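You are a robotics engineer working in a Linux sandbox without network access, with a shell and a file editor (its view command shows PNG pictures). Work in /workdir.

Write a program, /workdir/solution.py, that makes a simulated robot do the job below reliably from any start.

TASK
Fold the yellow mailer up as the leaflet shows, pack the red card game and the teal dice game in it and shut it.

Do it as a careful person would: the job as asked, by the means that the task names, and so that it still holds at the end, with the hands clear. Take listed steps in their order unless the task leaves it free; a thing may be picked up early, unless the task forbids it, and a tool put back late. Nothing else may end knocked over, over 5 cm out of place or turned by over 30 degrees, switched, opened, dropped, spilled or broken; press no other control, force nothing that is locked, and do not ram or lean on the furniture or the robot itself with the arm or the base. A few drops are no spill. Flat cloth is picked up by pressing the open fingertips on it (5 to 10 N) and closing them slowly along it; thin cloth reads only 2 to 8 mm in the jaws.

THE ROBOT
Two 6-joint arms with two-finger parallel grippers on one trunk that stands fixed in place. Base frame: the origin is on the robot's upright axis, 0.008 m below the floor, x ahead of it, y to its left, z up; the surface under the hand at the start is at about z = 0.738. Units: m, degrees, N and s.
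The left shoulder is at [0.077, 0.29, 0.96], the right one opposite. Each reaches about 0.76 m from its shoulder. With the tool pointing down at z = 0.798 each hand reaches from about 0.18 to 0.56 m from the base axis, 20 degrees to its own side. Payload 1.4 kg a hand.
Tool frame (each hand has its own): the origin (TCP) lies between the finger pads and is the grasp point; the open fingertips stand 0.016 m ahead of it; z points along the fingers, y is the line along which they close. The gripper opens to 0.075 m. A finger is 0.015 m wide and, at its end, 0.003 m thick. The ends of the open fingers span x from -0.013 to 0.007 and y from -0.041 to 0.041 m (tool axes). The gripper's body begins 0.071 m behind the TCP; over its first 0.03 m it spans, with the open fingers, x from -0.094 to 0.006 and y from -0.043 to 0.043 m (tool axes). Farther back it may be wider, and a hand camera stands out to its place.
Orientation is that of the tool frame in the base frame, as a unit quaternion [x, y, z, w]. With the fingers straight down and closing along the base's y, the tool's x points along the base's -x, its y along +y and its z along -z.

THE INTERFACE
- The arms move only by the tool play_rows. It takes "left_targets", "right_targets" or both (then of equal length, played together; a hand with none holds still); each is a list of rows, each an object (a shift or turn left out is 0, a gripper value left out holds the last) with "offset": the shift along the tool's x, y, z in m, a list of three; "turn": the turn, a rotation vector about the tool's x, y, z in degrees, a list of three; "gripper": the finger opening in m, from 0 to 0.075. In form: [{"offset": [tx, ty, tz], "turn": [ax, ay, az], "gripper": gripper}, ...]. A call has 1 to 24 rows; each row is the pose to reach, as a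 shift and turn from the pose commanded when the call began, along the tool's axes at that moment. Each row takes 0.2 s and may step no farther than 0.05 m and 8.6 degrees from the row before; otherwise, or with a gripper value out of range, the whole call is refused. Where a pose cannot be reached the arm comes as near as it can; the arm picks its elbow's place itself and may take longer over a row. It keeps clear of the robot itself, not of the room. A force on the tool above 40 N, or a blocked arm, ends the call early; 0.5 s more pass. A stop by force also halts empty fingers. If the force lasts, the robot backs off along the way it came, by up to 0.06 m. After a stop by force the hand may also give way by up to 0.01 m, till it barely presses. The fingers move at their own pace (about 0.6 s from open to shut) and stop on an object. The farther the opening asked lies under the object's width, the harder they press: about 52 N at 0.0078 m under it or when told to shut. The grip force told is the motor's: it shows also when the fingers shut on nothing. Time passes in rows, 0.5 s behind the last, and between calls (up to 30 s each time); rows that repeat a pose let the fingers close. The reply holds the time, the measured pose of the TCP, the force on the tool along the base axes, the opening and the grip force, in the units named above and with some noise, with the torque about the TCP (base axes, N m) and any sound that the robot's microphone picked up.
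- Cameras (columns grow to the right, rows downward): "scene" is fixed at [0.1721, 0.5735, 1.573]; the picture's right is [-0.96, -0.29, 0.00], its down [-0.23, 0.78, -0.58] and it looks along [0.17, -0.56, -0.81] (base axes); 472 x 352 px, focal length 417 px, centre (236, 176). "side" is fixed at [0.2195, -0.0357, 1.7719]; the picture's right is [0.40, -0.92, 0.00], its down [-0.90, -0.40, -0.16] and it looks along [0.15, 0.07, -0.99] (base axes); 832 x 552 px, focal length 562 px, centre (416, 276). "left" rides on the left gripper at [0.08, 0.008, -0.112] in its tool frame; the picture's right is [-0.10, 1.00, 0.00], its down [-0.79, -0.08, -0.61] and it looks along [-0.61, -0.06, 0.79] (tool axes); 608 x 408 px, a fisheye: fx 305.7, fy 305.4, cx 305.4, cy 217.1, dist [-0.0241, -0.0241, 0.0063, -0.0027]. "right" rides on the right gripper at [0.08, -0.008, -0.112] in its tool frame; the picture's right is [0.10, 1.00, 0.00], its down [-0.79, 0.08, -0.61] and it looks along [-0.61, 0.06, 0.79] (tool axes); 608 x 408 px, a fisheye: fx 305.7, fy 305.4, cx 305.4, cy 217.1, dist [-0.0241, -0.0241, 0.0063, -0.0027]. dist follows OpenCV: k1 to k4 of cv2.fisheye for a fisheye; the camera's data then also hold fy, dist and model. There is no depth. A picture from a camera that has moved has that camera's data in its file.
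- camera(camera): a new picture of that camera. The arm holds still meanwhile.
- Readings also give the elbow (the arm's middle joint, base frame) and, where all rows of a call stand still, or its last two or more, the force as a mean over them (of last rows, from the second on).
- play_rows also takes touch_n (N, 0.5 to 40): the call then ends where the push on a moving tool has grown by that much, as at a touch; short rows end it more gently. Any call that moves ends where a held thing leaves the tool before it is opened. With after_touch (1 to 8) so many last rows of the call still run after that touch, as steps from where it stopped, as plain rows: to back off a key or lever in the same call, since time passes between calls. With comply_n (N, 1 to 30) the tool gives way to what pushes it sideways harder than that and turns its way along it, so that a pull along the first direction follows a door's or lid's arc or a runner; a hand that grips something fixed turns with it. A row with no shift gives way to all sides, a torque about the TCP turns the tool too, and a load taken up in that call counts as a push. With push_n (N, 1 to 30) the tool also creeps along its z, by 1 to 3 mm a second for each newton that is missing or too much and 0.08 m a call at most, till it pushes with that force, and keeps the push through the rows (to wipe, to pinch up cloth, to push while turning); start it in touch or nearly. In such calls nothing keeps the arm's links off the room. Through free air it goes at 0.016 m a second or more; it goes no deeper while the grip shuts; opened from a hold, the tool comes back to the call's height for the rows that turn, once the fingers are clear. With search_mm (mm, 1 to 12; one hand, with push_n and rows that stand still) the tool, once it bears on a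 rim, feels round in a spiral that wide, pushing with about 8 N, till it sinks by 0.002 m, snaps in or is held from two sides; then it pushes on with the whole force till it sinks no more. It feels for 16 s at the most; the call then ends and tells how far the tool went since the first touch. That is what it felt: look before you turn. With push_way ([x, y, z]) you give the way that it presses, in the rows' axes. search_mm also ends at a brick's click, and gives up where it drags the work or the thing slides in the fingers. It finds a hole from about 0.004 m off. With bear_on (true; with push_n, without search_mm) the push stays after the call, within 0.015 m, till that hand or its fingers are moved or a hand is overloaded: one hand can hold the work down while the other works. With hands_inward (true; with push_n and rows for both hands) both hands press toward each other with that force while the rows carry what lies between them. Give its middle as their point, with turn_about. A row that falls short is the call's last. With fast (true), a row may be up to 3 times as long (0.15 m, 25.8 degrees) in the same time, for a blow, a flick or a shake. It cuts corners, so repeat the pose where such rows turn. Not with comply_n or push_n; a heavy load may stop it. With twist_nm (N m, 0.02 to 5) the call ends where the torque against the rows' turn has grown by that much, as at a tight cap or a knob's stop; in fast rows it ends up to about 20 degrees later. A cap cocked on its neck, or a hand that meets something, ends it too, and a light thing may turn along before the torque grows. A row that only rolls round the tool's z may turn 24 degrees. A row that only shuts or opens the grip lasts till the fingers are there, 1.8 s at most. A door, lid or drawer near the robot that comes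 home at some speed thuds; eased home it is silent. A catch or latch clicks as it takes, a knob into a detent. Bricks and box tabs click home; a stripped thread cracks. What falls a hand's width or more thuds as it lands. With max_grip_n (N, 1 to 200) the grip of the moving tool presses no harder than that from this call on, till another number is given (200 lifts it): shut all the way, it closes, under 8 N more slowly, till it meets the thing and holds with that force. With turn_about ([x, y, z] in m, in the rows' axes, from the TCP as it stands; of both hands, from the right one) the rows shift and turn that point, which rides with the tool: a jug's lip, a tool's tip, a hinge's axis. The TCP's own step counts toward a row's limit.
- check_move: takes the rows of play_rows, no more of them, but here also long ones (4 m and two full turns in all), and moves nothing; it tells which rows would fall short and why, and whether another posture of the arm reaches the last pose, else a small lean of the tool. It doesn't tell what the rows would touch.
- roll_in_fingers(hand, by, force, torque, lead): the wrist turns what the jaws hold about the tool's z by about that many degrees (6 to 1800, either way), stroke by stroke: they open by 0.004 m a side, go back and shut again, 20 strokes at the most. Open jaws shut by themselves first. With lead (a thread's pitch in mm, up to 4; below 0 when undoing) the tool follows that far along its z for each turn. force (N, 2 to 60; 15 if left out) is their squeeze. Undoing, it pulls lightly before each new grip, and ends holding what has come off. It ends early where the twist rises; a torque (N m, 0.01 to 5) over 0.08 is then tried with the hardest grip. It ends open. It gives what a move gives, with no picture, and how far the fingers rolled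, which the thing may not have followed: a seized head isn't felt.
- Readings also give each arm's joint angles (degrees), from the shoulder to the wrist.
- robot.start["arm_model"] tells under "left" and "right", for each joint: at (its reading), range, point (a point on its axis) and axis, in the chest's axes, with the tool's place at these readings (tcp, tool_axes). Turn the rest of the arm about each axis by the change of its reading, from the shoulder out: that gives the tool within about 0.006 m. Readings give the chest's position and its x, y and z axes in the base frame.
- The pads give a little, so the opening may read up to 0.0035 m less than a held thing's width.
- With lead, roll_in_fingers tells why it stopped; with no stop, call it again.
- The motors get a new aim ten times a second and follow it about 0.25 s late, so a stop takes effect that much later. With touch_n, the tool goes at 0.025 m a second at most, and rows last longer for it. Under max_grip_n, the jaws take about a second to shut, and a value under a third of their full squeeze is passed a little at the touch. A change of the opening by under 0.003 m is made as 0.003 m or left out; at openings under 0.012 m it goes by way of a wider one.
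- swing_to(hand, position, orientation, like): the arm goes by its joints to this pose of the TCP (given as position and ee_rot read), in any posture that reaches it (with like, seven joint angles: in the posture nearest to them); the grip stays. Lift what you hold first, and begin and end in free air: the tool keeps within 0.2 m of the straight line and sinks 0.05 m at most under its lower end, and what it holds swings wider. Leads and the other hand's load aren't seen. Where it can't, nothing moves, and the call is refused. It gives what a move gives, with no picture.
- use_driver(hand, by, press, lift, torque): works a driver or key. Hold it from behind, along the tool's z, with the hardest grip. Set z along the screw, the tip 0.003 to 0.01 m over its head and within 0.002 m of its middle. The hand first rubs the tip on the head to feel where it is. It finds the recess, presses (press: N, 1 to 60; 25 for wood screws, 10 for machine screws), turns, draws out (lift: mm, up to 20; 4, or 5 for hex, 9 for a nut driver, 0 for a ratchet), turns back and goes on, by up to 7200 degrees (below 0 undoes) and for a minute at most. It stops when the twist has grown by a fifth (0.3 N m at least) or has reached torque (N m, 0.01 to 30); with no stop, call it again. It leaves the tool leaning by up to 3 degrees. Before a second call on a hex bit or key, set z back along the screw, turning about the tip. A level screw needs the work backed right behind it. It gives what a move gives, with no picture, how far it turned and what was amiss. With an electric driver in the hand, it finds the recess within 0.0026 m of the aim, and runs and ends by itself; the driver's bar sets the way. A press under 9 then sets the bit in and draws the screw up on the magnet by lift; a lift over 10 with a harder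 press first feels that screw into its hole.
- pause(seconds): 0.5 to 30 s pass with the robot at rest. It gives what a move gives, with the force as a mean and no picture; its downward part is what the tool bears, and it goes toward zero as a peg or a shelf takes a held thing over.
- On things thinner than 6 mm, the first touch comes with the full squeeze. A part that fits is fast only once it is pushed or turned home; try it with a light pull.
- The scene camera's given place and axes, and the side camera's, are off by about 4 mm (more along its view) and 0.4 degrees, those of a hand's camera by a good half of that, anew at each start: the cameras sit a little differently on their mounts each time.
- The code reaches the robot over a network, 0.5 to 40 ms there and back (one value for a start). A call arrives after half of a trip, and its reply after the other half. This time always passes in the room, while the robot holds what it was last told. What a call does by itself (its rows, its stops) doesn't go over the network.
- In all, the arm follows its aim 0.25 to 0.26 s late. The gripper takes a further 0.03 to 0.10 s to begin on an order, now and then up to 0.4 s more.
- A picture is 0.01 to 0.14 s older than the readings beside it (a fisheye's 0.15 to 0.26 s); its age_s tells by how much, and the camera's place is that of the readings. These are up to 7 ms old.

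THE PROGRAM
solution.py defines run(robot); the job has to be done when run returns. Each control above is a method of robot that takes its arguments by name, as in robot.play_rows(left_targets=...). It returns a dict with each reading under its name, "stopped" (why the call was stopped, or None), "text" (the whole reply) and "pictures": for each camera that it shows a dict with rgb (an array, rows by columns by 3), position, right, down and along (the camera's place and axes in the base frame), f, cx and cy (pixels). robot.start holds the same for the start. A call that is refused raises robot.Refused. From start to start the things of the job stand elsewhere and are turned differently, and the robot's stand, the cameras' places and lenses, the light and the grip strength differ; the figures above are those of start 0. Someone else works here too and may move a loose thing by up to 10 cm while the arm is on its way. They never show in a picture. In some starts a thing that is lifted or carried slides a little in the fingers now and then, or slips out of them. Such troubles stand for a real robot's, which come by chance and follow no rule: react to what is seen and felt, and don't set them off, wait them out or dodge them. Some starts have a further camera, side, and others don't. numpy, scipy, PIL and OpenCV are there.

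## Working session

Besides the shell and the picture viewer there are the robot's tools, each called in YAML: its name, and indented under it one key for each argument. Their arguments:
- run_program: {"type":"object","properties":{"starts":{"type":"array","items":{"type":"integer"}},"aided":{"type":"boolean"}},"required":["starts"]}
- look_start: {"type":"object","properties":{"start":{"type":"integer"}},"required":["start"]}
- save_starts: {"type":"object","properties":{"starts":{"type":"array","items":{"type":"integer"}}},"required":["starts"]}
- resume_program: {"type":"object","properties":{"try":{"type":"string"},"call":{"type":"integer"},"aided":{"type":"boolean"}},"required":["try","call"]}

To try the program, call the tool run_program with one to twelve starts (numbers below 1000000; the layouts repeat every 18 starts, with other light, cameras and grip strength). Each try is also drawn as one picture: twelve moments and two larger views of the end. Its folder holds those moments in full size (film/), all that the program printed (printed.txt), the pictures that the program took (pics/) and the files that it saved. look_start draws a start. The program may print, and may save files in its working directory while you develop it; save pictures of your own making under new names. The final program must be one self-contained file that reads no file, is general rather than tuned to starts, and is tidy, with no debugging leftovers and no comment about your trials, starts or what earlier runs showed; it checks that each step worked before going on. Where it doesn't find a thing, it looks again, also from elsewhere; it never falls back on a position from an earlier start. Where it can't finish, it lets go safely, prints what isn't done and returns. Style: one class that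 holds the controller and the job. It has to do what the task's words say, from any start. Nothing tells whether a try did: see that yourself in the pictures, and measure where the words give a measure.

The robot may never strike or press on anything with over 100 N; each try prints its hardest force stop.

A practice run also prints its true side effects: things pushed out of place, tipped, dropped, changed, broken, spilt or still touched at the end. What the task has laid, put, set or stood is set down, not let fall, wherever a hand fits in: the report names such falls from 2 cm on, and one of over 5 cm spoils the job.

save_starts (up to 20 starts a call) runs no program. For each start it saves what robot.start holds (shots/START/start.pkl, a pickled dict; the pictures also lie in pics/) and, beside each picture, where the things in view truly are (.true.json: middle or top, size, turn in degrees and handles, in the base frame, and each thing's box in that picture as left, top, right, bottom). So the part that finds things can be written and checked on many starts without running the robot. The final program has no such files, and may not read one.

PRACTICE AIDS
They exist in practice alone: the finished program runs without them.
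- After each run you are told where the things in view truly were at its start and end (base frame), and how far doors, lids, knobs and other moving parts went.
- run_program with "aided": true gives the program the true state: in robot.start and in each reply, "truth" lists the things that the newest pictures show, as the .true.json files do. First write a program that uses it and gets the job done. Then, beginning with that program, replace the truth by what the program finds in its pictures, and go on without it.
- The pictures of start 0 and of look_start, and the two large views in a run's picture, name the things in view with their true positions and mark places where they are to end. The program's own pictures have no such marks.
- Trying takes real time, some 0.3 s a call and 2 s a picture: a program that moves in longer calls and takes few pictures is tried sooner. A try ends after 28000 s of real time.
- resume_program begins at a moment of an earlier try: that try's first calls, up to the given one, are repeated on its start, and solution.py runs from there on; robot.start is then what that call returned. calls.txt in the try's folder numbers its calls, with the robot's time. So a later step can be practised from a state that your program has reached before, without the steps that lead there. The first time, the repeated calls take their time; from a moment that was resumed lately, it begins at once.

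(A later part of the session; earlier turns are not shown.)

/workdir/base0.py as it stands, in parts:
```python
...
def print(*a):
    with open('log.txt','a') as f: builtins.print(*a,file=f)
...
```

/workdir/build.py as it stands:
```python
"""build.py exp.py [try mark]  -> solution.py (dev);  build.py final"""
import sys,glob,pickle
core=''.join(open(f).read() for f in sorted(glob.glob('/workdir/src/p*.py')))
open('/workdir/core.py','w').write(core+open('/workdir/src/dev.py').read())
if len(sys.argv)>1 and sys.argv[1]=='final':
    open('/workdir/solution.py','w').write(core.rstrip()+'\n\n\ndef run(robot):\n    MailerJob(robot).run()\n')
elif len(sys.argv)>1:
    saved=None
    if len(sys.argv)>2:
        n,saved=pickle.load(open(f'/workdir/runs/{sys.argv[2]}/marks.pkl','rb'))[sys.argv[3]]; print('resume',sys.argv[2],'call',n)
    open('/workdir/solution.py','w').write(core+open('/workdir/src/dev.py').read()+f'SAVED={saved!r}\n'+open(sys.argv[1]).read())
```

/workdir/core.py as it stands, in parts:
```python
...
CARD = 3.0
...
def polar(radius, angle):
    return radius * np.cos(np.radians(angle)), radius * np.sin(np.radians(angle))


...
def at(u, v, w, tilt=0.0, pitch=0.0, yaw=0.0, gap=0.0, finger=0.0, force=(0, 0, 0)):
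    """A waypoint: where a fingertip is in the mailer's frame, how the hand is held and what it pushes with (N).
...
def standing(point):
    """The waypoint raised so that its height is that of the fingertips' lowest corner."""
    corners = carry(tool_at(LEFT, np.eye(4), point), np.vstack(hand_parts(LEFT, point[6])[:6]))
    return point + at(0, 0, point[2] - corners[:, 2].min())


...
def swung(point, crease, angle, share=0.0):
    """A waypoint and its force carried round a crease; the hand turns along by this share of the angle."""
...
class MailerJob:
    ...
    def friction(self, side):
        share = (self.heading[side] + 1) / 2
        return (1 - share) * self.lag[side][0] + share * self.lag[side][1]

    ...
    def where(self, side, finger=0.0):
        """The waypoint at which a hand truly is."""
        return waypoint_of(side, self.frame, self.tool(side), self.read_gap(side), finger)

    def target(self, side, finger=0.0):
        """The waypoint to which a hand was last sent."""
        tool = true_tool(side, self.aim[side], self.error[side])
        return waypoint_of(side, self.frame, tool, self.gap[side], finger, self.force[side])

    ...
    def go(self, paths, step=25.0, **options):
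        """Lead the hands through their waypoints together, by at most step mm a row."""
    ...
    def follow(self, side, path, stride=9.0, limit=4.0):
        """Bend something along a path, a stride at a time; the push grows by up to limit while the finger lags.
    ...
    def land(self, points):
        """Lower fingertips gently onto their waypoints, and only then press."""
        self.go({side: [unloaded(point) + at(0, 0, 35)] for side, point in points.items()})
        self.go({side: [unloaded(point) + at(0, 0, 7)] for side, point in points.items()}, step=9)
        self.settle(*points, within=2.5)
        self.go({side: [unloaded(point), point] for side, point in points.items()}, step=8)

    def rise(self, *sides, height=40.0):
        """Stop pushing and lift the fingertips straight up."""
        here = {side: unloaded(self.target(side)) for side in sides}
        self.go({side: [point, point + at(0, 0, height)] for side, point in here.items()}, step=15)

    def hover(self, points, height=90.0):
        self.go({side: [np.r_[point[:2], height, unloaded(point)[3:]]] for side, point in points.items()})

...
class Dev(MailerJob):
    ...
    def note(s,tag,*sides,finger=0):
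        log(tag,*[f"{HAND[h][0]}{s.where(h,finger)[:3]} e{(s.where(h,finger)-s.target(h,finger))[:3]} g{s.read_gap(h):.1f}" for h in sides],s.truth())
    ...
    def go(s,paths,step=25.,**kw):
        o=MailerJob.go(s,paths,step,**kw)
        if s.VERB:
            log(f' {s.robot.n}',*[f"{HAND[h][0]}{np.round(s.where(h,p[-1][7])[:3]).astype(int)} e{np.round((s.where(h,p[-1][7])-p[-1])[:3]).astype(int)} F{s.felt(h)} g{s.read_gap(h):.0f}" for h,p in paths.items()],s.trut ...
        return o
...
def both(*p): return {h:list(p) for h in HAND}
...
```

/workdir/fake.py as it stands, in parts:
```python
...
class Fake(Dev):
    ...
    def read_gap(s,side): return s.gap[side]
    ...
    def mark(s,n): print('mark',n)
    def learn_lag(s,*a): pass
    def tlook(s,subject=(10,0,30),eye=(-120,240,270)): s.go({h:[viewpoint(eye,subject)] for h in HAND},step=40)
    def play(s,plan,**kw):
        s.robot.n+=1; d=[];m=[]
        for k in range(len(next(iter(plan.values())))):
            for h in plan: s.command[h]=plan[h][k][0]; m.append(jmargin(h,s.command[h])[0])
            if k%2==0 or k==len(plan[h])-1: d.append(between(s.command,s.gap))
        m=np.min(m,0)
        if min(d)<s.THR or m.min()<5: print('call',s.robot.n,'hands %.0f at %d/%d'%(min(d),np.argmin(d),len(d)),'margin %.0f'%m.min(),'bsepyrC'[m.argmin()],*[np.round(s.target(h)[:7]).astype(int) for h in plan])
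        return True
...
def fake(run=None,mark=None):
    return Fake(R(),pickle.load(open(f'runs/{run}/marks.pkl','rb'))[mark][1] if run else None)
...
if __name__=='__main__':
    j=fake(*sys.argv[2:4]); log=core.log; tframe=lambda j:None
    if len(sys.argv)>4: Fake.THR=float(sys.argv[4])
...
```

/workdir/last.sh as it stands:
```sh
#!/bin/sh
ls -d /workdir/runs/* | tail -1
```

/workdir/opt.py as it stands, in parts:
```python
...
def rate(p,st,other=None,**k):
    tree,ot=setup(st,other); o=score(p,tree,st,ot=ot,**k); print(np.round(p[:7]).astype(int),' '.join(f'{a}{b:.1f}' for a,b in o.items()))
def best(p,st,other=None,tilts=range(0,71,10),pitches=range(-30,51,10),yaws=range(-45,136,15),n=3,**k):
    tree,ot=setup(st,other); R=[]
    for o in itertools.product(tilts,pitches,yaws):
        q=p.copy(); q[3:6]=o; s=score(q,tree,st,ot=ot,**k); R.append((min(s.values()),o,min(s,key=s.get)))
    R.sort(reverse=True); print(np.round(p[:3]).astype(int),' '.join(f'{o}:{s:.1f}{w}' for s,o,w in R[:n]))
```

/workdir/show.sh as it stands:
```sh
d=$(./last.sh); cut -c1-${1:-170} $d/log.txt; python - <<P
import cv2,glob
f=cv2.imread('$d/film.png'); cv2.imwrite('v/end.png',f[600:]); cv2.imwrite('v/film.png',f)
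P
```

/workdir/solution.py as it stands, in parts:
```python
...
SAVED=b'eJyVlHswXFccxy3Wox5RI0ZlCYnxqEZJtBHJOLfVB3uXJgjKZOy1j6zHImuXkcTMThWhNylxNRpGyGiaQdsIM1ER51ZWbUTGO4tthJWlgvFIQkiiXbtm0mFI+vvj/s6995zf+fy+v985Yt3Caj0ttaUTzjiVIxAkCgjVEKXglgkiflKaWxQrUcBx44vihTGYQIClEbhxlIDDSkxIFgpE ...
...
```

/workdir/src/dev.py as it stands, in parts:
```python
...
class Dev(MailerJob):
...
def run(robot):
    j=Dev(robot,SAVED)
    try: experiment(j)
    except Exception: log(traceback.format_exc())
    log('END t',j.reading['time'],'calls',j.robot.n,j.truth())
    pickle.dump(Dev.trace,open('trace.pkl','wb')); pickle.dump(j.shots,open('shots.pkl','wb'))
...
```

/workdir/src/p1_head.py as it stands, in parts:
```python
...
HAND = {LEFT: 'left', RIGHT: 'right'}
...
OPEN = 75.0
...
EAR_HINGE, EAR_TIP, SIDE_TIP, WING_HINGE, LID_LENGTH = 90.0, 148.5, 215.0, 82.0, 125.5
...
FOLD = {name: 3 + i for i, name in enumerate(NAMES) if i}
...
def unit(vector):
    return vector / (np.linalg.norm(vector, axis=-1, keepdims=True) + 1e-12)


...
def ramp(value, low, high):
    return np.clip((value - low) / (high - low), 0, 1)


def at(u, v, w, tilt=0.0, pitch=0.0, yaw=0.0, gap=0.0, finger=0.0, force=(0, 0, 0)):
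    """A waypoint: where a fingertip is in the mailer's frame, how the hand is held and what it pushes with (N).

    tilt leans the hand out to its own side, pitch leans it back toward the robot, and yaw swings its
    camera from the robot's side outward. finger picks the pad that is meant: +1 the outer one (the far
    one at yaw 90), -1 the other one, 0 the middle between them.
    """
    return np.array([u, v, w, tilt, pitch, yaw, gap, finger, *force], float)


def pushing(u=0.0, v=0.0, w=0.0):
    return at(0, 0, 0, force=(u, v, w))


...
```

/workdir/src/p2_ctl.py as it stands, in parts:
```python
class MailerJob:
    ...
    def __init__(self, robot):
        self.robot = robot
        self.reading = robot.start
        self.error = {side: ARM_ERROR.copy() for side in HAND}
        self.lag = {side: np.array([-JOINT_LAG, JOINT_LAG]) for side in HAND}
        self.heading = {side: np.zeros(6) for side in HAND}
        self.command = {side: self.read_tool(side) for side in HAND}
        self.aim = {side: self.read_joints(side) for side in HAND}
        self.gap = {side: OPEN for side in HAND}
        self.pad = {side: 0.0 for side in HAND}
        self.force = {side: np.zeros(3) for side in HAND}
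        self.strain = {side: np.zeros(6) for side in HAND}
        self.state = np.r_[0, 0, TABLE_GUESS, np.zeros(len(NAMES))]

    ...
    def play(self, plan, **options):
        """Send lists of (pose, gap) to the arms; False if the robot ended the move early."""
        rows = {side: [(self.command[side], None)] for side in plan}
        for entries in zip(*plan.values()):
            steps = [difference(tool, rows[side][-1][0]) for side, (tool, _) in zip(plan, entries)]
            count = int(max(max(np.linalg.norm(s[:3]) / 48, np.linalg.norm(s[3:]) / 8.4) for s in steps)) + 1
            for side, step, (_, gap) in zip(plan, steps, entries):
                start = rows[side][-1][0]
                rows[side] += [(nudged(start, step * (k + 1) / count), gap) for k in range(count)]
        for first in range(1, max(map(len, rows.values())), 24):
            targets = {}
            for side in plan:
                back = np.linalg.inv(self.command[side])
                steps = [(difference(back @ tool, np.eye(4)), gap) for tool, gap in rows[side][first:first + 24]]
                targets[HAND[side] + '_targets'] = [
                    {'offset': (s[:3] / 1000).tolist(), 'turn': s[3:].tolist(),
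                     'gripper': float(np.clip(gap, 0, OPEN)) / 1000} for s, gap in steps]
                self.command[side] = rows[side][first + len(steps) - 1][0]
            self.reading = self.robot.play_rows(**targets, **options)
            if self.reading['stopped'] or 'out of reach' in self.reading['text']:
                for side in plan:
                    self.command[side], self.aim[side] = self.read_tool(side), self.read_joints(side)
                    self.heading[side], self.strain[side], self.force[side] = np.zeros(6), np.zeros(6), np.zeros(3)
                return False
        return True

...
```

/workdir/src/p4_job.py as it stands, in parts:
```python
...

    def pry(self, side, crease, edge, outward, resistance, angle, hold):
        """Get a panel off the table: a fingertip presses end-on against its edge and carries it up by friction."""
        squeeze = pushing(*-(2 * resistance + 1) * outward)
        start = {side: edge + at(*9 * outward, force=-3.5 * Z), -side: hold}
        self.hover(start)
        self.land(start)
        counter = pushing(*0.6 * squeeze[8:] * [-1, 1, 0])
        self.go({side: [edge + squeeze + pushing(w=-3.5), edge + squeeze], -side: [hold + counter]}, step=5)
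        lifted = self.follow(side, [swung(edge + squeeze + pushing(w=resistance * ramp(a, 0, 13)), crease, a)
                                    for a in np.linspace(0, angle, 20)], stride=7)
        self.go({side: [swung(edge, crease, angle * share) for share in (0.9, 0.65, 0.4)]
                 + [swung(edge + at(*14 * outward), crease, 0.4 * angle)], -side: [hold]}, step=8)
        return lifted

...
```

```bash
cd /workdir && cat > t.py <<'E'
from opt import *
H=standing(at(25,25,CARD,42,20,90))
print('front ear')
for o in ((45,0,90),(45,8,90),(35,10,90),(50,5,90)):
  for a in (90,165):
    st=mk(400,0,0,front=88,back=85,Lbe=85,Lfe=a); c,s=polar(1,a); u=-(64-44*s+3*c)
    rate(at(u,90+44*c+6*s,25,*o,u+67,1),st,H)
print('back ear')
for a in (110,135,160):
    st=mk(400,0,0,front=90,back=82,Lbe=a,Lfe=0); c,s=polar(1,a)
    best(at((65-46*s+6*c),90+46*c+6*s,14),st,H,n=6,tilts=range(25,56,10),pitches=range(10,51,10),yaws=range(0,151,22))
print('roll')
def tip(o,t,i,d=42,off=-3):
    st=mk(400,0,0,front=90,back=86,Lbe=90,Lfe=90,Lo=o,Lt=t,Li=i)
    p=swung(swung(swung(at(0,159+d,off),'inner',i),'top',t),'outer',o); return st,p
for o,t,i,g,tl in ((10,0,0,0,50),(50,5,5,0,60),(90,0,0,60,60),(90,45,0,62,55),(90,70,20,60,42),(90,90,45,38,22),(90,90,90,10,0)):
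    st,p=tip(o,t,i); p[6]=g; p[7]=-1;p[0]=-8
    for pit in (20,30,40): p[3:5]=tl,pit; rate(p,st,H)
E
python t.py
```

```text
front ear
[-20  96  25  45   0  90  47] card0.3 low1.0 joint3.4 arm2.3 other3.5
[-50  49  25  45   0  90  17] card-0.2 low2.4 joint3.2 arm2.5 other1.2
[-20  96  25  45   8  90  47] card0.4 low0.7 joint2.6 arm3.7 other3.5
[-50  49  25  45   8  90  17] card-0.0 low2.4 joint2.5 arm4.2 other1.3
[-20  96  25  35  10  90  47] card-0.1 low2.2 joint2.7 arm3.9 other2.5
[-50  49  25  35  10  90  17] card-0.2 low3.9 joint2.7 arm4.3 other0.5
[-20  96  25  50   5  90  47] card0.4 low-0.0 joint2.8 arm3.4 other3.9
[-50  49  25  50   5  90  17] card0.2 low1.3 joint2.5 arm3.6 other1.6
back ear
[20 80 14] (25, 40, 0):1.3card (35, 40, 0):1.1card (45, 40, 0):1.0card (45, 30, 0):1.0card (25, 40, 22):0.9card (45, 30, 22):0.9card
[28 62 14] (25, 40, 0):1.3card (35, 40, 0):1.3card (25, 40, 22):1.1card (45, 20, 88):1.1low (45, 20, 110):1.1card (45, 10, 110):1.0card
[44 49 14] (45, 20, 88):0.8other (45, 20, 110):0.6other (45, 10, 132):0.5card (55, 10, 132):0.4card (45, 30, 66):0.4card (45, 30, 88):0.4other
roll
[ -8 200  16  50  20   0   0] card0.3 low0.1 joint3.0 arm7.5 other10.4
[ -8 200  16  50  30   0   0] card-0.1 low-0.2 joint2.2 arm7.2 other10.4
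[ -8 200  16  50  40   0   0] card-0.3 low-0.6 joint1.2 arm6.8 other10.4
[ -8 160  86  60  20   0   0] card1.3 low3.6 joint2.4 arm7.7 other7.5
[ -8 160  86  60  30   0   0] card1.1 low3.4 joint2.0 arm7.4 other7.5
[ -8 160  86  60  40   0   0] card0.8 low3.1 joint1.3 arm7.1 other7.4
[ -8  98 109  60  20   0  60] card2.8 low4.0 joint2.7 arm6.9 other4.3
[ -8  98 109  60  30   0  60] card2.8 low4.3 joint2.0 arm7.9 other4.3
[ -8  98 109  60  40   0  60] card2.2 low3.9 joint1.1 arm7.7 other4.3
[-8 62 98 55 20  0 62] card1.2 low4.3 joint2.9 arm5.0 other2.6
[-8 62 98 55 30  0 62] card2.5 low4.1 joint2.0 arm6.1 other2.6
[-8 62 98 55 40  0 62] card2.7 low3.8 joint1.4 arm7.4 other2.6
[-8 45 67 42 20  0 60] card1.0 low3.9 joint3.1 arm3.2 other2.3
[-8 45 67 42 30  0 60] card1.0 low3.6 joint2.3 arm4.6 other2.3
[-8 45 67 42 40  0 60] card0.6 low3.2 joint1.6 arm6.1 other2.3
[-8 54 34 22 20  0 38] card0.4 low4.6 joint3.7 arm1.3 other2.5
[-8 54 34 22 30  0 38] card0.1 low4.2 joint2.8 arm3.1 other2.4
[-8 54 34 22 40  0 38] card-0.0 low2.8 joint2.1 arm5.0 other2.5
[-8 82 18  0 20  0 10] card-0.1 low5.3 joint4.5 arm0.4 other1.8
[-8 82 18  0 30  0 10] card-0.2 low4.6 joint3.7 arm2.5 other1.8
[-8 82 18  0 40  0 10] card-0.1 low3.0 joint2.9 arm4.5 other1.8
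```

```bash
cd /workdir && python - <<'E'
s=open('src/p4_job.py').read()
s=s[:s.index('    def pry(')]+'''    def hold(self, side, point=None):
        """Pin the mailer to the table, by the middle of its floor unless another place is given."""
        self.pin = standing(at(25, 30, CARD, 42, 20, 90, force=-20 * Z) if point is None else point)
        self.hover({side: self.pin})
        self.land({side: self.pin})

    def nick(self, side, crease, edge, outward, resistance):
        """Get a panel off the table: a fingertip presses end-on against its edge and carries it up by friction."""
        squeeze = pushing(*-2.6 * resistance * outward)
        start = {side: edge + at(*9 * outward, force=-3.5 * Z)}
        self.hover(start)
        self.land(start)
        counter = pushing(*0.5 * squeeze[8:] * [-1, 1, 0])
        self.go({side: [edge + squeeze + pushing(w=-3.5), edge + squeeze], -side: [self.pin + counter]}, step=5)
        self.follow(side, [swung(edge + squeeze + pushing(w=resistance * ramp(a, 0, 13)), crease, a)
                           for a in np.linspace(0, 32, 20)], stride=7)
        self.go({side: [swung(edge, crease, 26), swung(edge, crease, 14), edge + at(*12 * outward + 12 * Z)],
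                 -side: [self.pin]}, step=8)

    def slide(self, goal):
        """Drag the mailer to another place and turn (x, y, yaw) with two fingertips on its floor."""
        press = standing(at(25, 62, CARD, 30, 0, 50, force=-8 * Z))
        self.hover(dict.fromkeys(HAND, press))
        self.land(dict.fromkeys(HAND, press))
        grips = {side: np.r_[self.where(side)[:2], press[2:]] for side in HAND}
        self.state[[0, 1, 3]] = goal
        for _ in range(4):
            ways = {side: (grip - self.where(side))[:2] for side, grip in grips.items()}
            if max(map(np.linalg.norm, ways.values())) < 4:
                break
            drags = {side: pushing(*3.5 * unit(way)) for side, way in ways.items()}
            self.go({side: [np.r_[self.target(side)[:8], press[8:]] + drags[side], grips[side] + drags[side]]
                     for side in HAND}, step=8)
        self.rise(*HAND)

    def lift_lid(self, side):
        """Bend one wing up, and with a finger under it raise the lid and the back wall halfway."""
        self.hold(-side, at(190, 25, CARD, 25, 34, force=-15 * Z))
        self.nick(side, 'wing', standing(at(197, 131.5, 0, 12, 34, gap=50, finger=1)), Y, 3.7)
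        fork = standing(at(195, 100, 3, 57, 20, gap=50, finger=1))
        self.go({side: [fork + at(0, 48, 22), fork + at(0, 38, 3), fork]}, step=9)
        self.go({side: [np.r_[self.where(side, 1)[:2], fork[2:]]]})
        self.rise(-side)
        self.land({-side: standing(at(-15, 20, CARD, 40, 25, 90, force=-17 * Z))})
        self.follow(side, [swung(fork + pushing(0, -0.5, 2.5 * ramp(a, 0, 25)), 'back', a, 0.3)
                           for a in range(0, 96, 5)], stride=22)
        self.go({side: [swung(fork, 'back', a, 0.3) for a in (90, 70, 50, 38)]
                 + [swung(fork + at(0, 55, 20), 'back', 38, 0.3)]}, step=15)
        self.rise(-side)

    def crease_back(self, side, angle):
        """Press the back wall so far over the floor that it springs back to upright."""
        def behind(a, across=55.0, force=(0, 0, 0)):
            return swung(at(174, across, -6, 68, 5, force=force), 'back', a)

        rest = self.state[FOLD['back']]
        self.hold(-side, at(20, 186, CARD, 38, 0, 90, OPEN, force=-22 * Z))
        self.hover({side: behind(rest - 16, 165)})
        self.go({side: [behind(rest - 16, 165), behind(rest - 16)]}, step=15)
        self.follow(side, [behind(a, force=2.3 * ramp(a, rest, rest + 45) * (Z - 0.4 * ramp(a, 70, 110) * X))
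                           for a in np.linspace(rest - 16, angle, 30)], stride=20)
        self.go({side: [behind(a) for a in np.linspace(angle, 66, 8)] + [behind(66, 165)]}, step=20)
        self.rise(-side)

    def crease_front(self, side):
        """Bend the front wall flat onto the floor, from where it springs back to upright."""
        def against(a, effort=0.0):
            upright = ramp(a, 15, 85)
            point = swung(at(-123 + 8 * upright, 26, -3 * upright, 45, 12, 90), 'front', a)
            push = (Z + X * np.tan(np.radians(np.clip(75 - a, 12, 55)))) * effort
            return point + at(-4, 0, -3) * (1 - upright) + pushing(*swung(pushing(*push), 'front', a)[8:])

        rest = max(self.state[FOLD['front']], 9)
        self.go({side: [against(rest) + at(-14, 0, 14), against(rest) + at(-10, 0, 0), against(rest)]}, step=8)
        self.follow(side, [against(a, 6 * ramp(a, rest - 5, rest + 15)) for a in np.linspace(rest, 176, 40)])
        self.go({side: [against(a) for a in np.linspace(176, 80, 7)] + [against(80) + at(-10, 0, 40)]}, step=12)

    def crease_ear(self, side, wall):
        """Bend an ear far in, so that it stays along the floor's edge."""
        def against(a, effort=0.0, radius=46.0):
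            flat = at(80 if wall == 'back' else -88, EAR_HINGE + radius, -3.5, force=effort * Z)
            point = swung(swung(flat, wall + ' ear', a), wall, self.state[FOLD[wall]])
            if wall == 'back':
                return point + at(0, 0, 0, *blend(a, {0: (40, -8, 10), 45: (45, 5, 10), 80: (40, 30, 20),
                                                      125: (40, 22, 90), 160: (46, 22, 92)}))
            gap = ramp(a, 20, 70) * (point[0] + np.interp(a, (100, 140), (75, 69)))
            return point + at(3 - 6 * ramp(a, 0, 180), 0, 0, np.interp(a, (0, 160), (36, 48)), 4, 90, gap, 1)

        rest = self.state[FOLD[wall + ' ear', side]]
        self.hover({side: against(rest - 14, radius=85)})
        self.go({side: [against(rest - 14, radius=85), against(rest - 14)]}, step=12)
        self.follow(side, [against(a, 2 * ramp(a, rest, rest + 15)) for a in np.linspace(rest - 14, 172, 30)], stride=14)
        self.go({side: [against(a) for a in np.linspace(172, 65, 7)] + [against(65) + at(0, 15, 60)]}, step=15)

    def roll_wall(self, side):
        """Raise a side wall, roll its inner half over the ears and pinch the two halves together."""
        def against(a, effort=0.0):
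            point = at(-4, 202, -3 * ramp(-a, -200, -90), force=effort * (Z - np.interp(a, (20, 50), (0.9, 0.2)) * Y))
            over = max(a - 90, 0) / 2
            point = swung(swung(swung(point, 'inner', over), 'top', over), 'outer', min(a, 90))
            tilt, pitch = blend(a, {40: (52, 10), 110: (52, 25), 180: (36, 32), 225: (15, 34), 260: (0, 34)})
            gap = ramp(a, 70, 150) * max(99 - point[1], 50 * (a < 180)) / np.cos(np.radians(tilt))
            return point + at(0, 0, 0, tilt, pitch, 0, gap, -1)

        under = standing(np.r_[-4, 202, 2, against(0)[3:]])
        self.go({side: [under + at(0, 26, 14), under + at(0, 20, 1), under + pushing(v=-1.5)]}, step=8)
        self.follow(side, [against(a, np.interp(a, (0, 25, 90, 105), (0.5, 2.2, 2.6, 5)))
                           for a in np.linspace(6, 240, 60)], stride=12)
        self.go({side: [at(-4, 90.5, 19, 0, 34, 0, 22), at(-4, 90.5, 19, 0, 34), at(-4, 90.5, 19, 0, 34)]}, step=5)
        self.go({side: [at(-4, 90.5, 19, 0, 34, 0, 30), at(-40, 90.5, 90, 0, 34, 0, 30)]}, step=12)

'''
open('src/p4_job.py','w').write(s)
s=open('src/p1_head.py').read()
s=s.replace('''def at(u, v''','''def blend(value, table):
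    """Interpolate between the rows of a table that is keyed by value."""
    return np.array([np.interp(value, list(table), column) for column in zip(*table.values())])


def at(u, v''',1)
open('src/p1_head.py','w').write(s)
E
cat > e10.py <<'E'
def chk(j,name,guess,tag,low):
    j.VERB=False; j.state[FOLD[name]]=guess; j.tlook(); j.mark(tag); j.VERB=True
    assert j.state[FOLD[name]]>=low
def experiment(j):
    W=-1; j.VERB=True; T=['work','back','front','ears','wall']; k=T.index(j.tag)
    if k<1: j.crease_back(W,165); chk(j,'back',84,'back',70)
    if k<2:
        j.hold(-W); j.nick(W,'front',standing(at(-123,26,0,40,8,90,50,-1)),-X,5.2); j.crease_front(W); j.rise(-W,height=80); chk(j,'front',90,'front',75)
    if k<3:
        j.hold(-W); j.crease_ear(W,'back'); j.crease_ear(W,'front'); j.rise(-W,height=80); j.state[FOLD['back ear',W]]=86; chk(j,('front ear',W),88,'ears',70)
    if k<4:
        j.hold(-W); j.nick(W,'outer',standing(at(0,215,0,12,10,0,50,1)),Y,2.0); j.roll_wall(W); j.rise(-W,height=80); chk(j,('outer',W),90,'wall',70)
E
python build.py; time python fake.py e10.py 035_start3 work 20
```

```text
Traceback (most recent call last):
  File "/workdir/fake.py", line 36, in <module>
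    exec(open(sys.argv[1]).read()); experiment(j)
                                    ~~~~~~~~~~^^^
  File "<string>", line 5, in experiment
ValueError: 'half' is not in list

real	0m0.351s
user	0m0.491s
sys	0m0.056s
```

```bash
cd /workdir && python - <<'E'
s=open('build.py').read()
s=s.replace("f'SAVED={saved!r}\\n'","f'SAVED={saved!r}\\nTAG={(sys.argv[3:]+[\"\"])[0]!r}\\n'")
open('build.py','w').write(s)
s=open('src/dev.py').read()
s=s.replace("j=Dev(robot,SAVED)\n","j=Dev(robot,SAVED); j.tag=TAG\n")
open('src/dev.py','w').write(s)
s=open('fake.py').read()
s=s.replace("j=fake(*sys.argv[2:4]);","j=fake(*sys.argv[2:4]); j.tag=sys.argv[3];")
open('fake.py','w').write(s)
E
python build.py; time python fake.py e10.py 035_start3 work 20
```

```text
mark back
mark front
mark ears
mark wall
real	0m1.932s
user	0m2.088s
sys	0m0.048s
```

```bash
cd /workdir && python fake.py e10.py 035_start3 work 32 | head -12; python build.py e10.py 035_start3 work
```

```text
mark back
call 144 hands 21 at 0/4 margin 31 e [-65 123 192  24  12  64  75] [-65 123 192  24  12  64  75]
mark front
mark ears
call 228 hands 23 at 0/7 margin 28 C [-65 123 192  24  12  64  75] [-65 123 192  24  12  64  75]
mark wall
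resume 035_start3 call 84
```

resume_program:
  try: "035_start3"
  call: 84
  aided: true

```text
start 3: the program ran to its end; ended at 240 s after 81 calls; force stops 0; side effects: none; picture: runs/036_start3/film.png
truly, at the start (base frame, m): yellow mailer middle [0.369, -0.066, 0.733], turned -104.0 degrees; red card game middle [0.392, 0.307, 0.743], turned 127.0 degrees; yellow mailer inside top [0.372, -0.067, 0.735], turned -104.0 degrees; teal dice game middle [0.482, -0.372, 0.744], turned -94.0 degrees; yellow mailer left front ear middle [0.307, 0.071, 0.733], turned to -0.0 degrees (shut 90.0, open 0.0); yellow mailer right outer wall middle [0.339, -0.186, 0.733], turned to 0.0 degrees (shut 90.0, open 0.0); yellow mailer right wall top middle [0.332, -0.218, 0.733], turned to 0.0 degrees (shut 90.0, open 0.0); yellow mailer left outer wall middle [0.398, 0.053, 0.733], turned to 0.0 degrees (shut 90.0, open 0.0); yellow mailer right back ear middle [0.43, -0.203, 0.733], turned to 0.0 degrees (shut 90.0, open 0.0); yellow mailer left wall top middle [0.405, 0.085, 0.733], turned to 0.0 degrees (shut 90.0, open 0.0); yellow mailer right inner wall middle [0.324, -0.249, 0.733], turned to 0.0 degrees (shut 90.0, open 0.0); yellow mailer left inner wall middle [0.413, 0.117, 0.733], turned to 0.0 degrees (shut 90.0, open 0.0); yellow mailer right front ear middle [0.251, -0.159, 0.733], turned to -0.0 degrees (shut 90.0, open 0.0); yellow mailer front wall middle [0.278, -0.044, 0.733], turned to 0.0 degrees (shut 90.0, open 0.0); yellow mailer back wall middle [0.46, -0.088, 0.733], turned to -0.0 degrees (shut 90.0, open 0.0); yellow mailer left back ear middle [0.486, 0.027, 0.733], turned to 0.0 degrees (shut 90.0, open 0.0)
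truly, at the end (base frame, m): yellow mailer middle [0.411, -0.032, 0.733], turned -97.0 degrees; red card game middle [0.392, 0.307, 0.743], turned 127.0 degrees; yellow mailer inside top [0.415, -0.032, 0.735], turned -97.0 degrees; teal dice game middle [0.482, -0.372, 0.744], turned -94.0 degrees; yellow mailer right lid wing middle [0.482, -0.134, 0.853], turned to 58.9 degrees (shut 90.0, open 0.0); yellow mailer left lid wing middle [0.524, 0.059, 0.849], turned to 0.1 degrees (shut 90.0, open 0.0); yellow mailer right back ear middle [0.451, -0.129, 0.771], turned to 86.1 degrees (shut 90.0, open 0.0); yellow mailer right front ear middle [0.306, -0.138, 0.734], turned to 0.9 degrees (shut 90.0, open 0.0); yellow mailer left front ear middle [0.334, 0.097, 0.734], turned to 1.1 degrees (shut 90.0, open 0.0); yellow mailer left outer wall middle [0.426, 0.09, 0.733], turned to 0.1 degrees (shut 90.0, open 0.0); yellow mailer right outer wall middle [0.397, -0.154, 0.733], turned to 0.1 degrees (shut 90.0, open 0.0); yellow mailer left wall top middle [0.43, 0.123, 0.733], turned to -0.3 degrees (shut 90.0, open 0.0); yellow mailer right wall top middle [0.393, -0.186, 0.733], turned to -0.0 degrees (shut 90.0, open 0.0); yellow mailer left inner wall middle [0.434, 0.155, 0.733], turned to 0.3 degrees (shut 90.0, open 0.0); yellow mailer tuck flap middle [0.526, -0.045, 0.935], turned to 0.3 degrees (shut 90.0, open 0.0); yellow mailer right inner wall middle [0.389, -0.218, 0.733], turned to -0.0 degrees (shut 90.0, open 0.0)
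truly, parts that move: yellow mailer left front ear turns from 90 (shut) to 0 (open) degrees: -0 at the start, -0 to 2.3 on the way, 1.1 at the end; yellow mailer right outer wall turns from 90 (shut) to 0 (open) degrees: 0 at the start, 0 to 0.1 on the way, 0.1 at the end; yellow mailer right wall top turns from 90 (shut) to 0 (open) degrees: 0 at the start, 0 to 0 on the way, -0 at the end; yellow mailer left outer wall turns from 90 (shut) to 0 (open) degrees: 0 at the start, 0 to 2.5 on the way, 0.1 at the end; yellow mailer right back ear turns from 90 (shut) to 0 (open) degrees: 0 at the start, -14.8 to 167.3 on the way, 86.1 at the end; yellow mailer left wall top turns from 90 (shut) to 0 (open) degrees: 0 at the start, -0.3 to 1.6 on the way, -0.3 at the end; yellow mailer right inner wall turns from 90 (shut) to 0 (open) degrees: 0 at the start, 0 to 0 on the way, -0 at the end; yellow mailer left inner wall turns from 90 (shut) to 0 (open) degrees: 0 at the start, 0 to 1.8 on the way, 0.3 at the end
```

```bash
cd /workdir && ./show.sh 130
```

```text
 85 l[21 187 90] e[1 1 0] F[0.2 -0.3 -0.2] g75 back=36 M[399 -30 733] -11
 86 l[20 187 42] e[0 1 0] F[-0.1 -0.2 -0.1] g75 
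 87 l[21 187 14] e[1 1 0] F[-0.1 -0.2 -0. ] g75 
 88 l[21 187 8] e[1 1 1] F[-0.3 -0.4 -22.9] g75 Lt=-0
 89 r[166 166 90] e[0 1 0] F[1. -0.9 0.1] g0 lid=-0 Rw=19
 90 r[168 61 42] e[2 6 -1] F[0.2 -1.7 -0.5] g0 back=35 Lo=1 Lfe=1 Rw=23 M[399 -30 735] -11 tilt1
 91 r[158 58 57] e[1 3 -4] F[-0.2 -0.5 -0.2] g0 back=41 Lo=3 Lfe=2 Rw=24 M[399 -30 738] -11 tilt3
 92 r[145 56 70] e[-2 1 -4] F[-0.2 -0.1 0. ] g0 back=48 Lt=1 Lbe=-0 Rw=23 M[399 -30 740] -11 tilt3
 93 r[130 54 84] e[-5 -1 -2] F[-0.4 0.3 0.5] g0 back=56 lid=1 Li=1 Lbe=-1 M[399 -29 743] -11 tilt5
 94 r[111 54 96] e[-5 -1 -3] F[-0.5 0.2 0.4] g0 back=66 Lo=2 Lbe=-2 Rw=20 M[399 -29 745] -11 tilt5
 95 r[88 55 102] e[-5 0 -6] F[-1.5 0.9 0.6] g0 back=80 lid=2 Rw=19 M[399 -29 744] -11 tilt5
 96 r[66 55 103] e[-4 0 -8] F[-1.6 0.9 1.1] g0 back=94 lid=3 Lt=2 Li=2 Lfe=1 Lbe=-1
 97 r[47 57 100] e[0 2 -11] F[-2.1 1.2 0.7] g0 back=107 Lo=1 M[399 -29 744] -11 tilt4
 98 r[28 59 94] e[3 4 -11] F[-1.6 0. 0.8] g0 back=114 Lo=0 Lt=-0 Li=0 M[399 -30 733] -11
 99 r[10 57 89] e[4 2 -5] F[-1.4 0.1 -0.5] g0 back=124 lid=4 M[398 -30 733] -11
 100 r[-5 57 78] e[4 2 -6] F[-1.2 0.3 -0.3] g0 back=134
 101 r[-13 57 70] e[11 2 2] F[-1.4 -1.2 -2.2] g0 back=137 lid=10 Lbe=-3 Rbe=-3
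 102 r[-17 56 63] e[13 1 4] F[-2. -1.6 -3.9] g0 back=140 lid=14 Lbe=-6 Rbe=-6
 103 r[-22 56 53] e[13 1 2] F[-2.3 -0.9 -4.2] g0 back=141 lid=25 Lbe=-10 Rbe=-10
 104 r[-33 56 38] e[6 1 -2] F[-1.8 -0.1 -3.7] g0 back=143 lid=40 Lbe=-13 Rbe=-13
 105 r[-35 56 36] e[6 1 -1] F[-1.6 -0.5 -3.9] g0 lid=41 Lbe=-15 Rbe=-15
 106 r[117 166 97] e[1 1 -2] F[-0. -0.4 0.2] g0 lid=18 Lbe=-2 Rbe=-2
 107 l[21 186 47] e[1 0 0] F[0.2 0.6 -0.4] g75 
look [399.5 -32. 732.4 -11.2] d [0. -0.5 0.1] 0.88 335 lid=18 Lt=-0 Lfe=1 Lbe=-2 Rw=19 M[398 -30 733] -11
== MARK back call 110 t 147.5 lid=18 Lt=-0 Lfe=1 Lbe=-2 Rw=19 M[398 -30 733] -11
 111 l[24 31 90] e[-1 1 0] F[0.4 -0.7 -0.3] g0 back=83
 112 l[24 29 43] e[-1 -1 0] F[0.2 -0.2 -0. ] g0 
 113 l[23 29 13] e[-2 -1 -2] F[0.2 -0.1 0.3] g0 back=79 M[399 -31 733] -11
 114 l[24 29 8] e[-1 -1 1] F[-0.7 0.5 -20.3] g0 
 115 r[-132 27 88] e[0 1 -2] F[-0. 0.5 1. ] g50 
 116 r[-134 27 37] e[-2 1 -2] F[0. 0.8 1.1] g50 
 117 r[-134 27 9] e[-2 1 -2] F[-0. 1.3 2. ] g50 
 120 r[-134 26 5] e[-2 0 1] F[0.4 -1. -5.3] g50 
 121 r[-34 -2 51] e[89 -28 47] F[1.9 -0.1 -0.6] g50 l[-20 -2 10] e[-45 -32 3] F[-3. 2.6 -26.8] g0 Rfe=1 M[411 -31 733] -7
 122 r[-28 -1 61] e[94 -27 50] F[0.7 0.6 0.5] g50 
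 123 r[-134 26 18] e[1 0 1] F[0.4 -1.4 -2.1] g50 l[21 21 14] e[-4 -9 6] F[1.1 -0.3 -23.8] g0 
 124 r[-129 26 6] e[-3 0 0] F[0.5 -0.6 -0.5] g0 
 125 r[-80 9 46] e[44 -17 32] F[0.6 -1.3 -1.1] g0 
 127 r[-87 26 92] e[0 0 1] F[-0. 0.4 -0.1] g0 
 128 l[24 30 88] e[-1 0 0] F[0.2 0.6 -0.2] g0 
look [415. -30.9 732.4 -8. ] d [15.6 1.1 3.2] 0.34 147 lid=18 Lt=-0 Lfe=1 Lbe=-2 Rfe=1 Rw=19 M[411 -31 733] -7
== MARK front call 131 t 182.7 lid=18 Lt=-0 Lfe=1 Lbe=-2 Rfe=1 Rw=19 M[411 -31 733] -7
 132 l[23 31 88] e[-2 1 -2] F[0.3 -0.5 0.1] g0 
 133 l[24 29 43] e[-1 -1 0] F[0.1 -0.1 0. ] g0 
 134 l[24 30 14] e[-1 0 0] F[0.1 -0.2 -0.1] g0 
 135 l[23 29 8] e[-2 -1 1] F[-1. 0.9 -19.3] g0 
 136 r[91 170 92] e[0 -1 2] F[-0.1 0.1 -0.1] g0 
 137 r[80 135 14] e[-1 1 -2] F[0.2 -0.1 0.1] g0 M[411 -32 733] -7
 138 r[68 137 15] e[0 1 -3] F[-0.3 0. 0.2] g0 Rbe=9
 139 r[47 132 17] e[-7 -3 -2] F[-1.2 0.5 0.9] g0 Rbe=33
 140 r[34 123 20] e[-2 -2 -1] F[-0.7 -0. 0.4] g0 Rbe=52
 141 r[26 112 22] e[0 -1 0] F[-0.1 -0.6 0. ] g0 Rbe=69
 142 r[22 108 17] e[1 9 -5] F[-0.3 -2.1 0.4] g0 lid=16 Rbe=73 Rw=53
 143 r[19 100 16] e[-1 6 -6] F[-0.7 -1.5 1.5] g0 back=80 Rbe=83 Rw=78
 144 r[23 92 20] e[3 5 -2] F[-0.3 -2.3 0.7] g0 back=83 Rbe=97 Rw=105
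 145 r[30 74 28] e[9 -4 6] F[-0.4 -1.5 0.7] g0 back=74 Rbe=121 Rw=117
 146 r[42 53 33] e[12 -7 12] F[0.9 -1.1 -1. ] g0 back=66 Rbe=146 Rw=61
 147 r[56 45 23] e[4 -1 4] F[1. -0.7 -0.9] g0 back=65 Rbe=167
 148 r[26 128 81] e[0 -1 0] F[-0.4 0.8 0.5] g0 back=64 Rbe=86 Rw=59
 149 r[-81 171 92] e[4 0 2] F[-0.1 -0.1 -0.6] g0 
 150 r[-78 133 25] e[-2 0 -1] F[0. 0.8 0.9] g0 
 151 r[-56 133 28] e[6 -3 2] F[-0.2 0.7 0.7] g0 
 152 r[-33 127 31] e[10 -5 5] F[-0.2 0.5 0.5] g6 
 153 r[-23 113 27] e[1 -2 2] F[0.1 -0.5 -0.7] g43 
 154 r[-21 100 25] e[-2 0 -1] F[0.3 -0. -0.3] g56 
 155 r[-22 88 24] e[-3 1 -1] F[0.4 -0.3 -0.5] g56 
 156 r[-23 74 25] e[-2 0 -1] F[0.4 -0.4 -0.5] g53 
 157 r[-31 64 24] e[-3 2 -1] F[0.7 -1. -1.2] g43 
 158 r[-40 54 25] e[-1 1 -1] F[0.3 -0.3 -0.7] g32 
 159 r[-52 48 24] e[0 2 -1] F[0. 0. -0.2] g19 
 160 r[-54 47 25] e[1 2 -1] F[0.2 -0.2 -0.5] g17 
 161 r[-24 128 86] e[0 -1 0] F[-0.3 0.2 0.5] g46 
 162 l[24 28 88] e[-1 -2 0] F[0.1 0.6 0.2] g0 
look [412. -29.4 732.4 -7.2] d [-3. 1.5 0.8] 0.24 93 Lt=-0 Lfe=1 Rfe=1 Rbe=86 Rw=59 M[411 -32 733] -7
== MARK ears call 165 t 239.9 Lt=-0 Lfe=1 Rfe=1 Rbe=86 Rw=59 M[411 -32 733] -7
Traceback (most recent call last):
  File "solution.py", line 889, in run
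    try: experiment(j)
         ~~~~~~~~~~^^^
  File "solution.py", line 907, in experiment
    j.hold(-W); j.crease_ear(W,'back'); j.crease_ear(W,'front'); j.rise(-W,height=80); j.state[FOLD['back ear',W]]=86; chk(j,('fro
                                                                                                                       ~~~^^^^^^^^
  File "solution.py", line 900, in chk
    assert j.state[FOLD[name]]>=low
           ^^^^^^^^^^^^^^^^^^^^^^^^
AssertionError

END t 239.9 calls 165 Lt=-0 Lfe=1 Rfe=1 Rbe=86 Rw=59 M[411 -32 733] -7
```

```bash
cd /workdir
python - <<'E'
s=open('src/p2_ctl.py').read()
s=s.replace("""        self.pad = {side: 0.0""","""        self.gripping = set()
        self.pad = {side: 0.0""")
s=s.replace("""'gripper': float(np.clip(gap, 0, OPEN)) / 1000}""","""'gripper': 0.0 if side in self.gripping else float(np.clip(gap, 0, OPEN)) / 1000}
                   """)
s=s.replace("""    def learn_lag(""","""    def grip(self, force, *sides):
        \"\"\"Shut the fingers with this force, and keep them pressing until let_go.\"\"\"
        self.gripping |= set(sides)
        self.play({side: [(self.command[side], 0.0)] * 4 for side in sides}, max_grip_n=force)
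        self.gap.update({side: self.read_gap(side) for side in sides})

    def let_go(self, extra, *sides):
        self.gripping -= set(sides)
        self.gap.update({side: min(self.read_gap(side) + extra, OPEN) for side in sides})
        self.play({side: [(self.command[side], self.gap[side])] * 2 for side in sides}, max_grip_n=200)

    def learn_lag(""")
open('src/p2_ctl.py','w').write(s)
E
cat > e11.py <<'E'
def pnick(j,side,anchor,lean,L,P,N,top=30):
    f=anchor[7]; g=min(OPEN,L+17); a=anchor+lean*(np.degrees(3/g)+1)+at(0,0,0,gap=g,force=-P*Z)
    j.VERB=False; j.hover({side:a}); j.land({side:a}); j.VERB=True
    j.grip(N,side); j.note('grip',side,finger=f)
    a[:3]=j.where(side,f)[:3]; a[6]=j.gap[side]; 
    for k in (8,16,24,top+4): j.go({side:[a-lean*k]},step=5)
    j.go({side:[a-lean*14]}); j.let_go(12,side); j.rise(side,height=70)
def experiment(j):
    j.go(both(at(60,220,120,20,10,40,OPEN)))
    pnick(j,-1,at(-56,26,3,0,0,90,0,1),at(0,0,0,0,1),59,22,10); j.go({-1:[at(60,220,120,20,10,40,OPEN)]})
    pnick(j,-1,at(0,151,3,0,0,0,0,-1),at(0,0,0,1),56,20,10); j.go({-1:[at(60,220,120,20,10,40,OPEN)]})
    pnick(j,1,at(0,147,3,0,0,0,0,-1),at(0,0,0,1),56,22,13); j.go({1:[at(60,220,120,20,10,40,OPEN)]})
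    pnick(j,-1,at(197,74,6,0,36,0,0,-1),at(0,0,0,1),49.5,18,10,25)
    j.VERB=False; j.tlook((60,0,0))
E
python build.py; python fake.py e11.py 012_start3 drag
```

```text
(no output)
```

```bash
cd /workdir && python build.py e11.py 012_start3 drag
```

```text
resume 012_start3 call 36
```

resume_program:
  try: "012_start3"
  call: 36
  aided: true

```text
start 3: the program ran to its end; ended at 142 s after 55 calls; force stops 0; side effects: none; picture: runs/037_start3/film.png
truly, at the start (base frame, m): yellow mailer middle [0.369, -0.066, 0.733], turned -104.0 degrees; red card game middle [0.392, 0.307, 0.743], turned 127.0 degrees; yellow mailer inside top [0.372, -0.067, 0.735], turned -104.0 degrees; teal dice game middle [0.482, -0.372, 0.744], turned -94.0 degrees; yellow mailer left front ear middle [0.307, 0.071, 0.733], turned to -0.0 degrees (shut 90.0, open 0.0); yellow mailer right outer wall middle [0.339, -0.186, 0.733], turned to 0.0 degrees (shut 90.0, open 0.0); yellow mailer right wall top middle [0.332, -0.218, 0.733], turned to 0.0 degrees (shut 90.0, open 0.0); yellow mailer left outer wall middle [0.398, 0.053, 0.733], turned to 0.0 degrees (shut 90.0, open 0.0); yellow mailer right back ear middle [0.43, -0.203, 0.733], turned to 0.0 degrees (shut 90.0, open 0.0); yellow mailer left wall top middle [0.405, 0.085, 0.733], turned to 0.0 degrees (shut 90.0, open 0.0); yellow mailer right inner wall middle [0.324, -0.249, 0.733], turned to 0.0 degrees (shut 90.0, open 0.0); yellow mailer left inner wall middle [0.413, 0.117, 0.733], turned to 0.0 degrees (shut 90.0, open 0.0); yellow mailer right front ear middle [0.251, -0.159, 0.733], turned to -0.0 degrees (shut 90.0, open 0.0); yellow mailer front wall middle [0.278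, -0.044, 0.733], turned to 0.0 degrees (shut 90.0, open 0.0); yellow mailer back wall middle [0.46, -0.088, 0.733], turned to -0.0 degrees (shut 90.0, open 0.0); yellow mailer left back ear middle [0.486, 0.027, 0.733], turned to 0.0 degrees (shut 90.0, open 0.0)
truly, at the end (base frame, m): yellow mailer middle [0.375, -0.062, 0.733], turned -105.0 degrees; red card game middle [0.392, 0.307, 0.743], turned 127.0 degrees; yellow mailer inside top [0.378, -0.063, 0.735], turned -105.0 degrees; teal dice game middle [0.482, -0.372, 0.744], turned -94.0 degrees; yellow mailer left front ear middle [0.316, 0.077, 0.738], turned to 0.0 degrees (shut 90.0, open 0.0); yellow mailer right front ear middle [0.255, -0.152, 0.738], turned to 0.0 degrees (shut 90.0, open 0.0); yellow mailer left wall top middle [0.415, 0.089, 0.733], turned to -1.3 degrees (shut 90.0, open 0.0); yellow mailer left inner wall middle [0.423, 0.12, 0.737], turned to 9.2 degrees (shut 90.0, open 0.0); yellow mailer right outer wall middle [0.343, -0.18, 0.733], turned to 0.0 degrees (shut 90.0, open 0.0); yellow mailer left outer wall middle [0.406, 0.057, 0.733], turned to 0.1 degrees (shut 90.0, open 0.0); yellow mailer right wall top middle [0.334, -0.212, 0.733], turned to 0.4 degrees (shut 90.0, open 0.0); yellow mailer right inner wall middle [0.326, -0.243, 0.734], turned to -0.0 degrees (shut 90.0, open 0.0); yellow mailer front wall middle [0.285, -0.037, 0.738], turned to 8.6 degrees (shut 90.0, open 0.0); yellow mailer right back ear middle [0.433, -0.2, 0.733], turned to 0.1 degrees (shut 90.0, open 0.0); yellow mailer left back ear middle [0.494, 0.029, 0.733], turned to 0.0 degrees (shut 90.0, open 0.0); yellow mailer back wall middle [0.465, -0.086, 0.733], turned to -0.0 degrees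 (shut 90.0, open 0.0)
truly, parts that move: yellow mailer left front ear turns from 90 (shut) to 0 (open) degrees: -0 at the start, -0 to -0 on the way, 0 at the end; yellow mailer right outer wall turns from 90 (shut) to 0 (open) degrees: 0 at the start, 0 to 0.2 on the way, 0 at the end; yellow mailer right wall top turns from 90 (shut) to 0 (open) degrees: 0 at the start, 0 to 0.4 on the way, 0.4 at the end; yellow mailer left outer wall turns from 90 (shut) to 0 (open) degrees: 0 at the start, -0.1 to 0.2 on the way, 0.1 at the end; yellow mailer right back ear turns from 90 (shut) to 0 (open) degrees: 0 at the start, 0 to 0.1 on the way, 0.1 at the end; yellow mailer left wall top turns from 90 (shut) to 0 (open) degrees: 0 at the start, -2.8 to 0.3 on the way, -1.3 at the end; yellow mailer right inner wall turns from 90 (shut) to 0 (open) degrees: 0 at the start, 0 to 0 on the way, -0 at the end; yellow mailer left inner wall turns from 90 (shut) to 0 (open) degrees: 0 at the start, 0 to 33 on the way, 9.2 at the end
```

```bash
cd /workdir && ./show.sh 130
```

```text
grip r[-63.4 27.2 4.8] e[-2.4 1.3 2.1] g64.8 M[378 -54 733] -14
 43 r[-61 26 6] e[3 -1 1] F[0.1 0.3 -24.3] g64 front=6
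 44 r[-61 27 6] e[3 0 1] F[-0.5 -0.1 -23.9] g64 front=16
 45 r[-63 27 7] e[0 0 2] F[-0.4 -0.4 -22.7] g61 front=24 M[379 -54 733] -14
 46 r[-68 26 7] e[-5 -1 2] F[-1. -0.3 -21. ] g28 front=11 M[379 -53 733] -14
 47 r[-73 24 6] e[-10 -3 1] F[-2.9 -0.9 -18.7] g1 front=6 back=-0 M[376 -52 734] -14
 49 r[-95 27 80] e[0 0 -1] F[0.2 -0. 0.3] g12 front=8 M[374 -52 733] -14
 50 r[60 219 120] e[0 -1 0] F[0.1 0.4 0. ] g75 
grip r[-1.4 154.4 3.4] e[-1.4 1.8 0.5] g69.8 front=8 M[373 -54 733] -14
 56 r[-1 153 4] e[0 -1 0] F[0.5 1.6 -19.8] g53 M[373 -55 733] -14
 57 r[-1 155 4] e[1 1 0] F[0.7 2. -18.9] g38 M[374 -56 733] -14
 58 r[0 157 5] e[1 3 1] F[1.2 2.4 -17.8] g23 front=9 M[374 -58 733] -14
 59 r[1 161 5] e[2 7 2] F[1.2 2.1 -15.7] g1 M[374 -62 733] -14
 60 r[2 162 4] e[3 8 1] F[1.6 4.4 -15.8] g0 M[373 -63 733] -14
 62 r[-1 188 79] e[0 -1 -1] F[0.2 0.2 0.5] g12 M[373 -64 733] -14
 63 r[59 219 119] e[-1 -1 -1] F[0.2 0.2 0.1] g75 
grip l[0.8 155.1 5.6] e[0.8 -0.2 3.1] g56.2 front=9 Lt=-0 M[375 -56 733] -14
 69 l[1 153 6] e[0 -2 0] F[-0.2 0.1 -23.1] g56 Li=6
 70 l[1 153 7] e[0 -2 1] F[0.2 0.6 -22.7] g55 Lt=0 Li=14
 71 l[1 153 7] e[0 -3 2] F[0.3 0.4 -22.2] g55 Li=22
 72 l[0 154 9] e[-1 -2 3] F[0. 0.5 -23.1] g54 Li=33
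 73 l[1 157 7] e[0 2 2] F[-0.2 -0.4 -21.2] g54 Lt=-1 Li=15
 75 l[1 189 77] e[0 6 -4] F[-0.1 -1.2 1.1] g66 Li=9
 76 l[60 220 117] e[0 0 -3] F[-0.3 -0.1 0.9] g74 
grip r[196.6 77. 7.6] e[-0.4 1.8 1.7] g64.1 Lt=-1 Li=9 M[375 -56 733] -14
 82 r[196 74 9] e[-1 -3 2] F[-0. 0.9 -18.1] g59 Rw=5
 83 r[196 77 9] e[0 0 2] F[-0.1 1.4 -18.2] g34 Rw=1 M[375 -57 733] -14
 84 r[195 79 10] e[-1 2 3] F[-0.2 2.2 -17.4] g16 M[374 -59 733] -14
 85 r[196 81 11] e[-1 4 4] F[-0.3 2.5 -16.8] g1 M[374 -60 733] -15
 86 r[195 84 10] e[-2 7 2] F[1.1 1.5 -18.4] g0 M[374 -61 733] -15
 88 r[196 110 79] e[-1 1 -5] F[-0.9 0.1 1.4] g12 M[375 -62 733] -15
look [373.4 -62.6 732.4 -15.3] d [-7.8 -7. -1.6] 0.96 463 front=9 Lt=-1 Li=9 M[375 -62 733] -15
END t 142.3 calls 91 front=9 Lt=-1 Li=9 M[375 -62 733] -15
```

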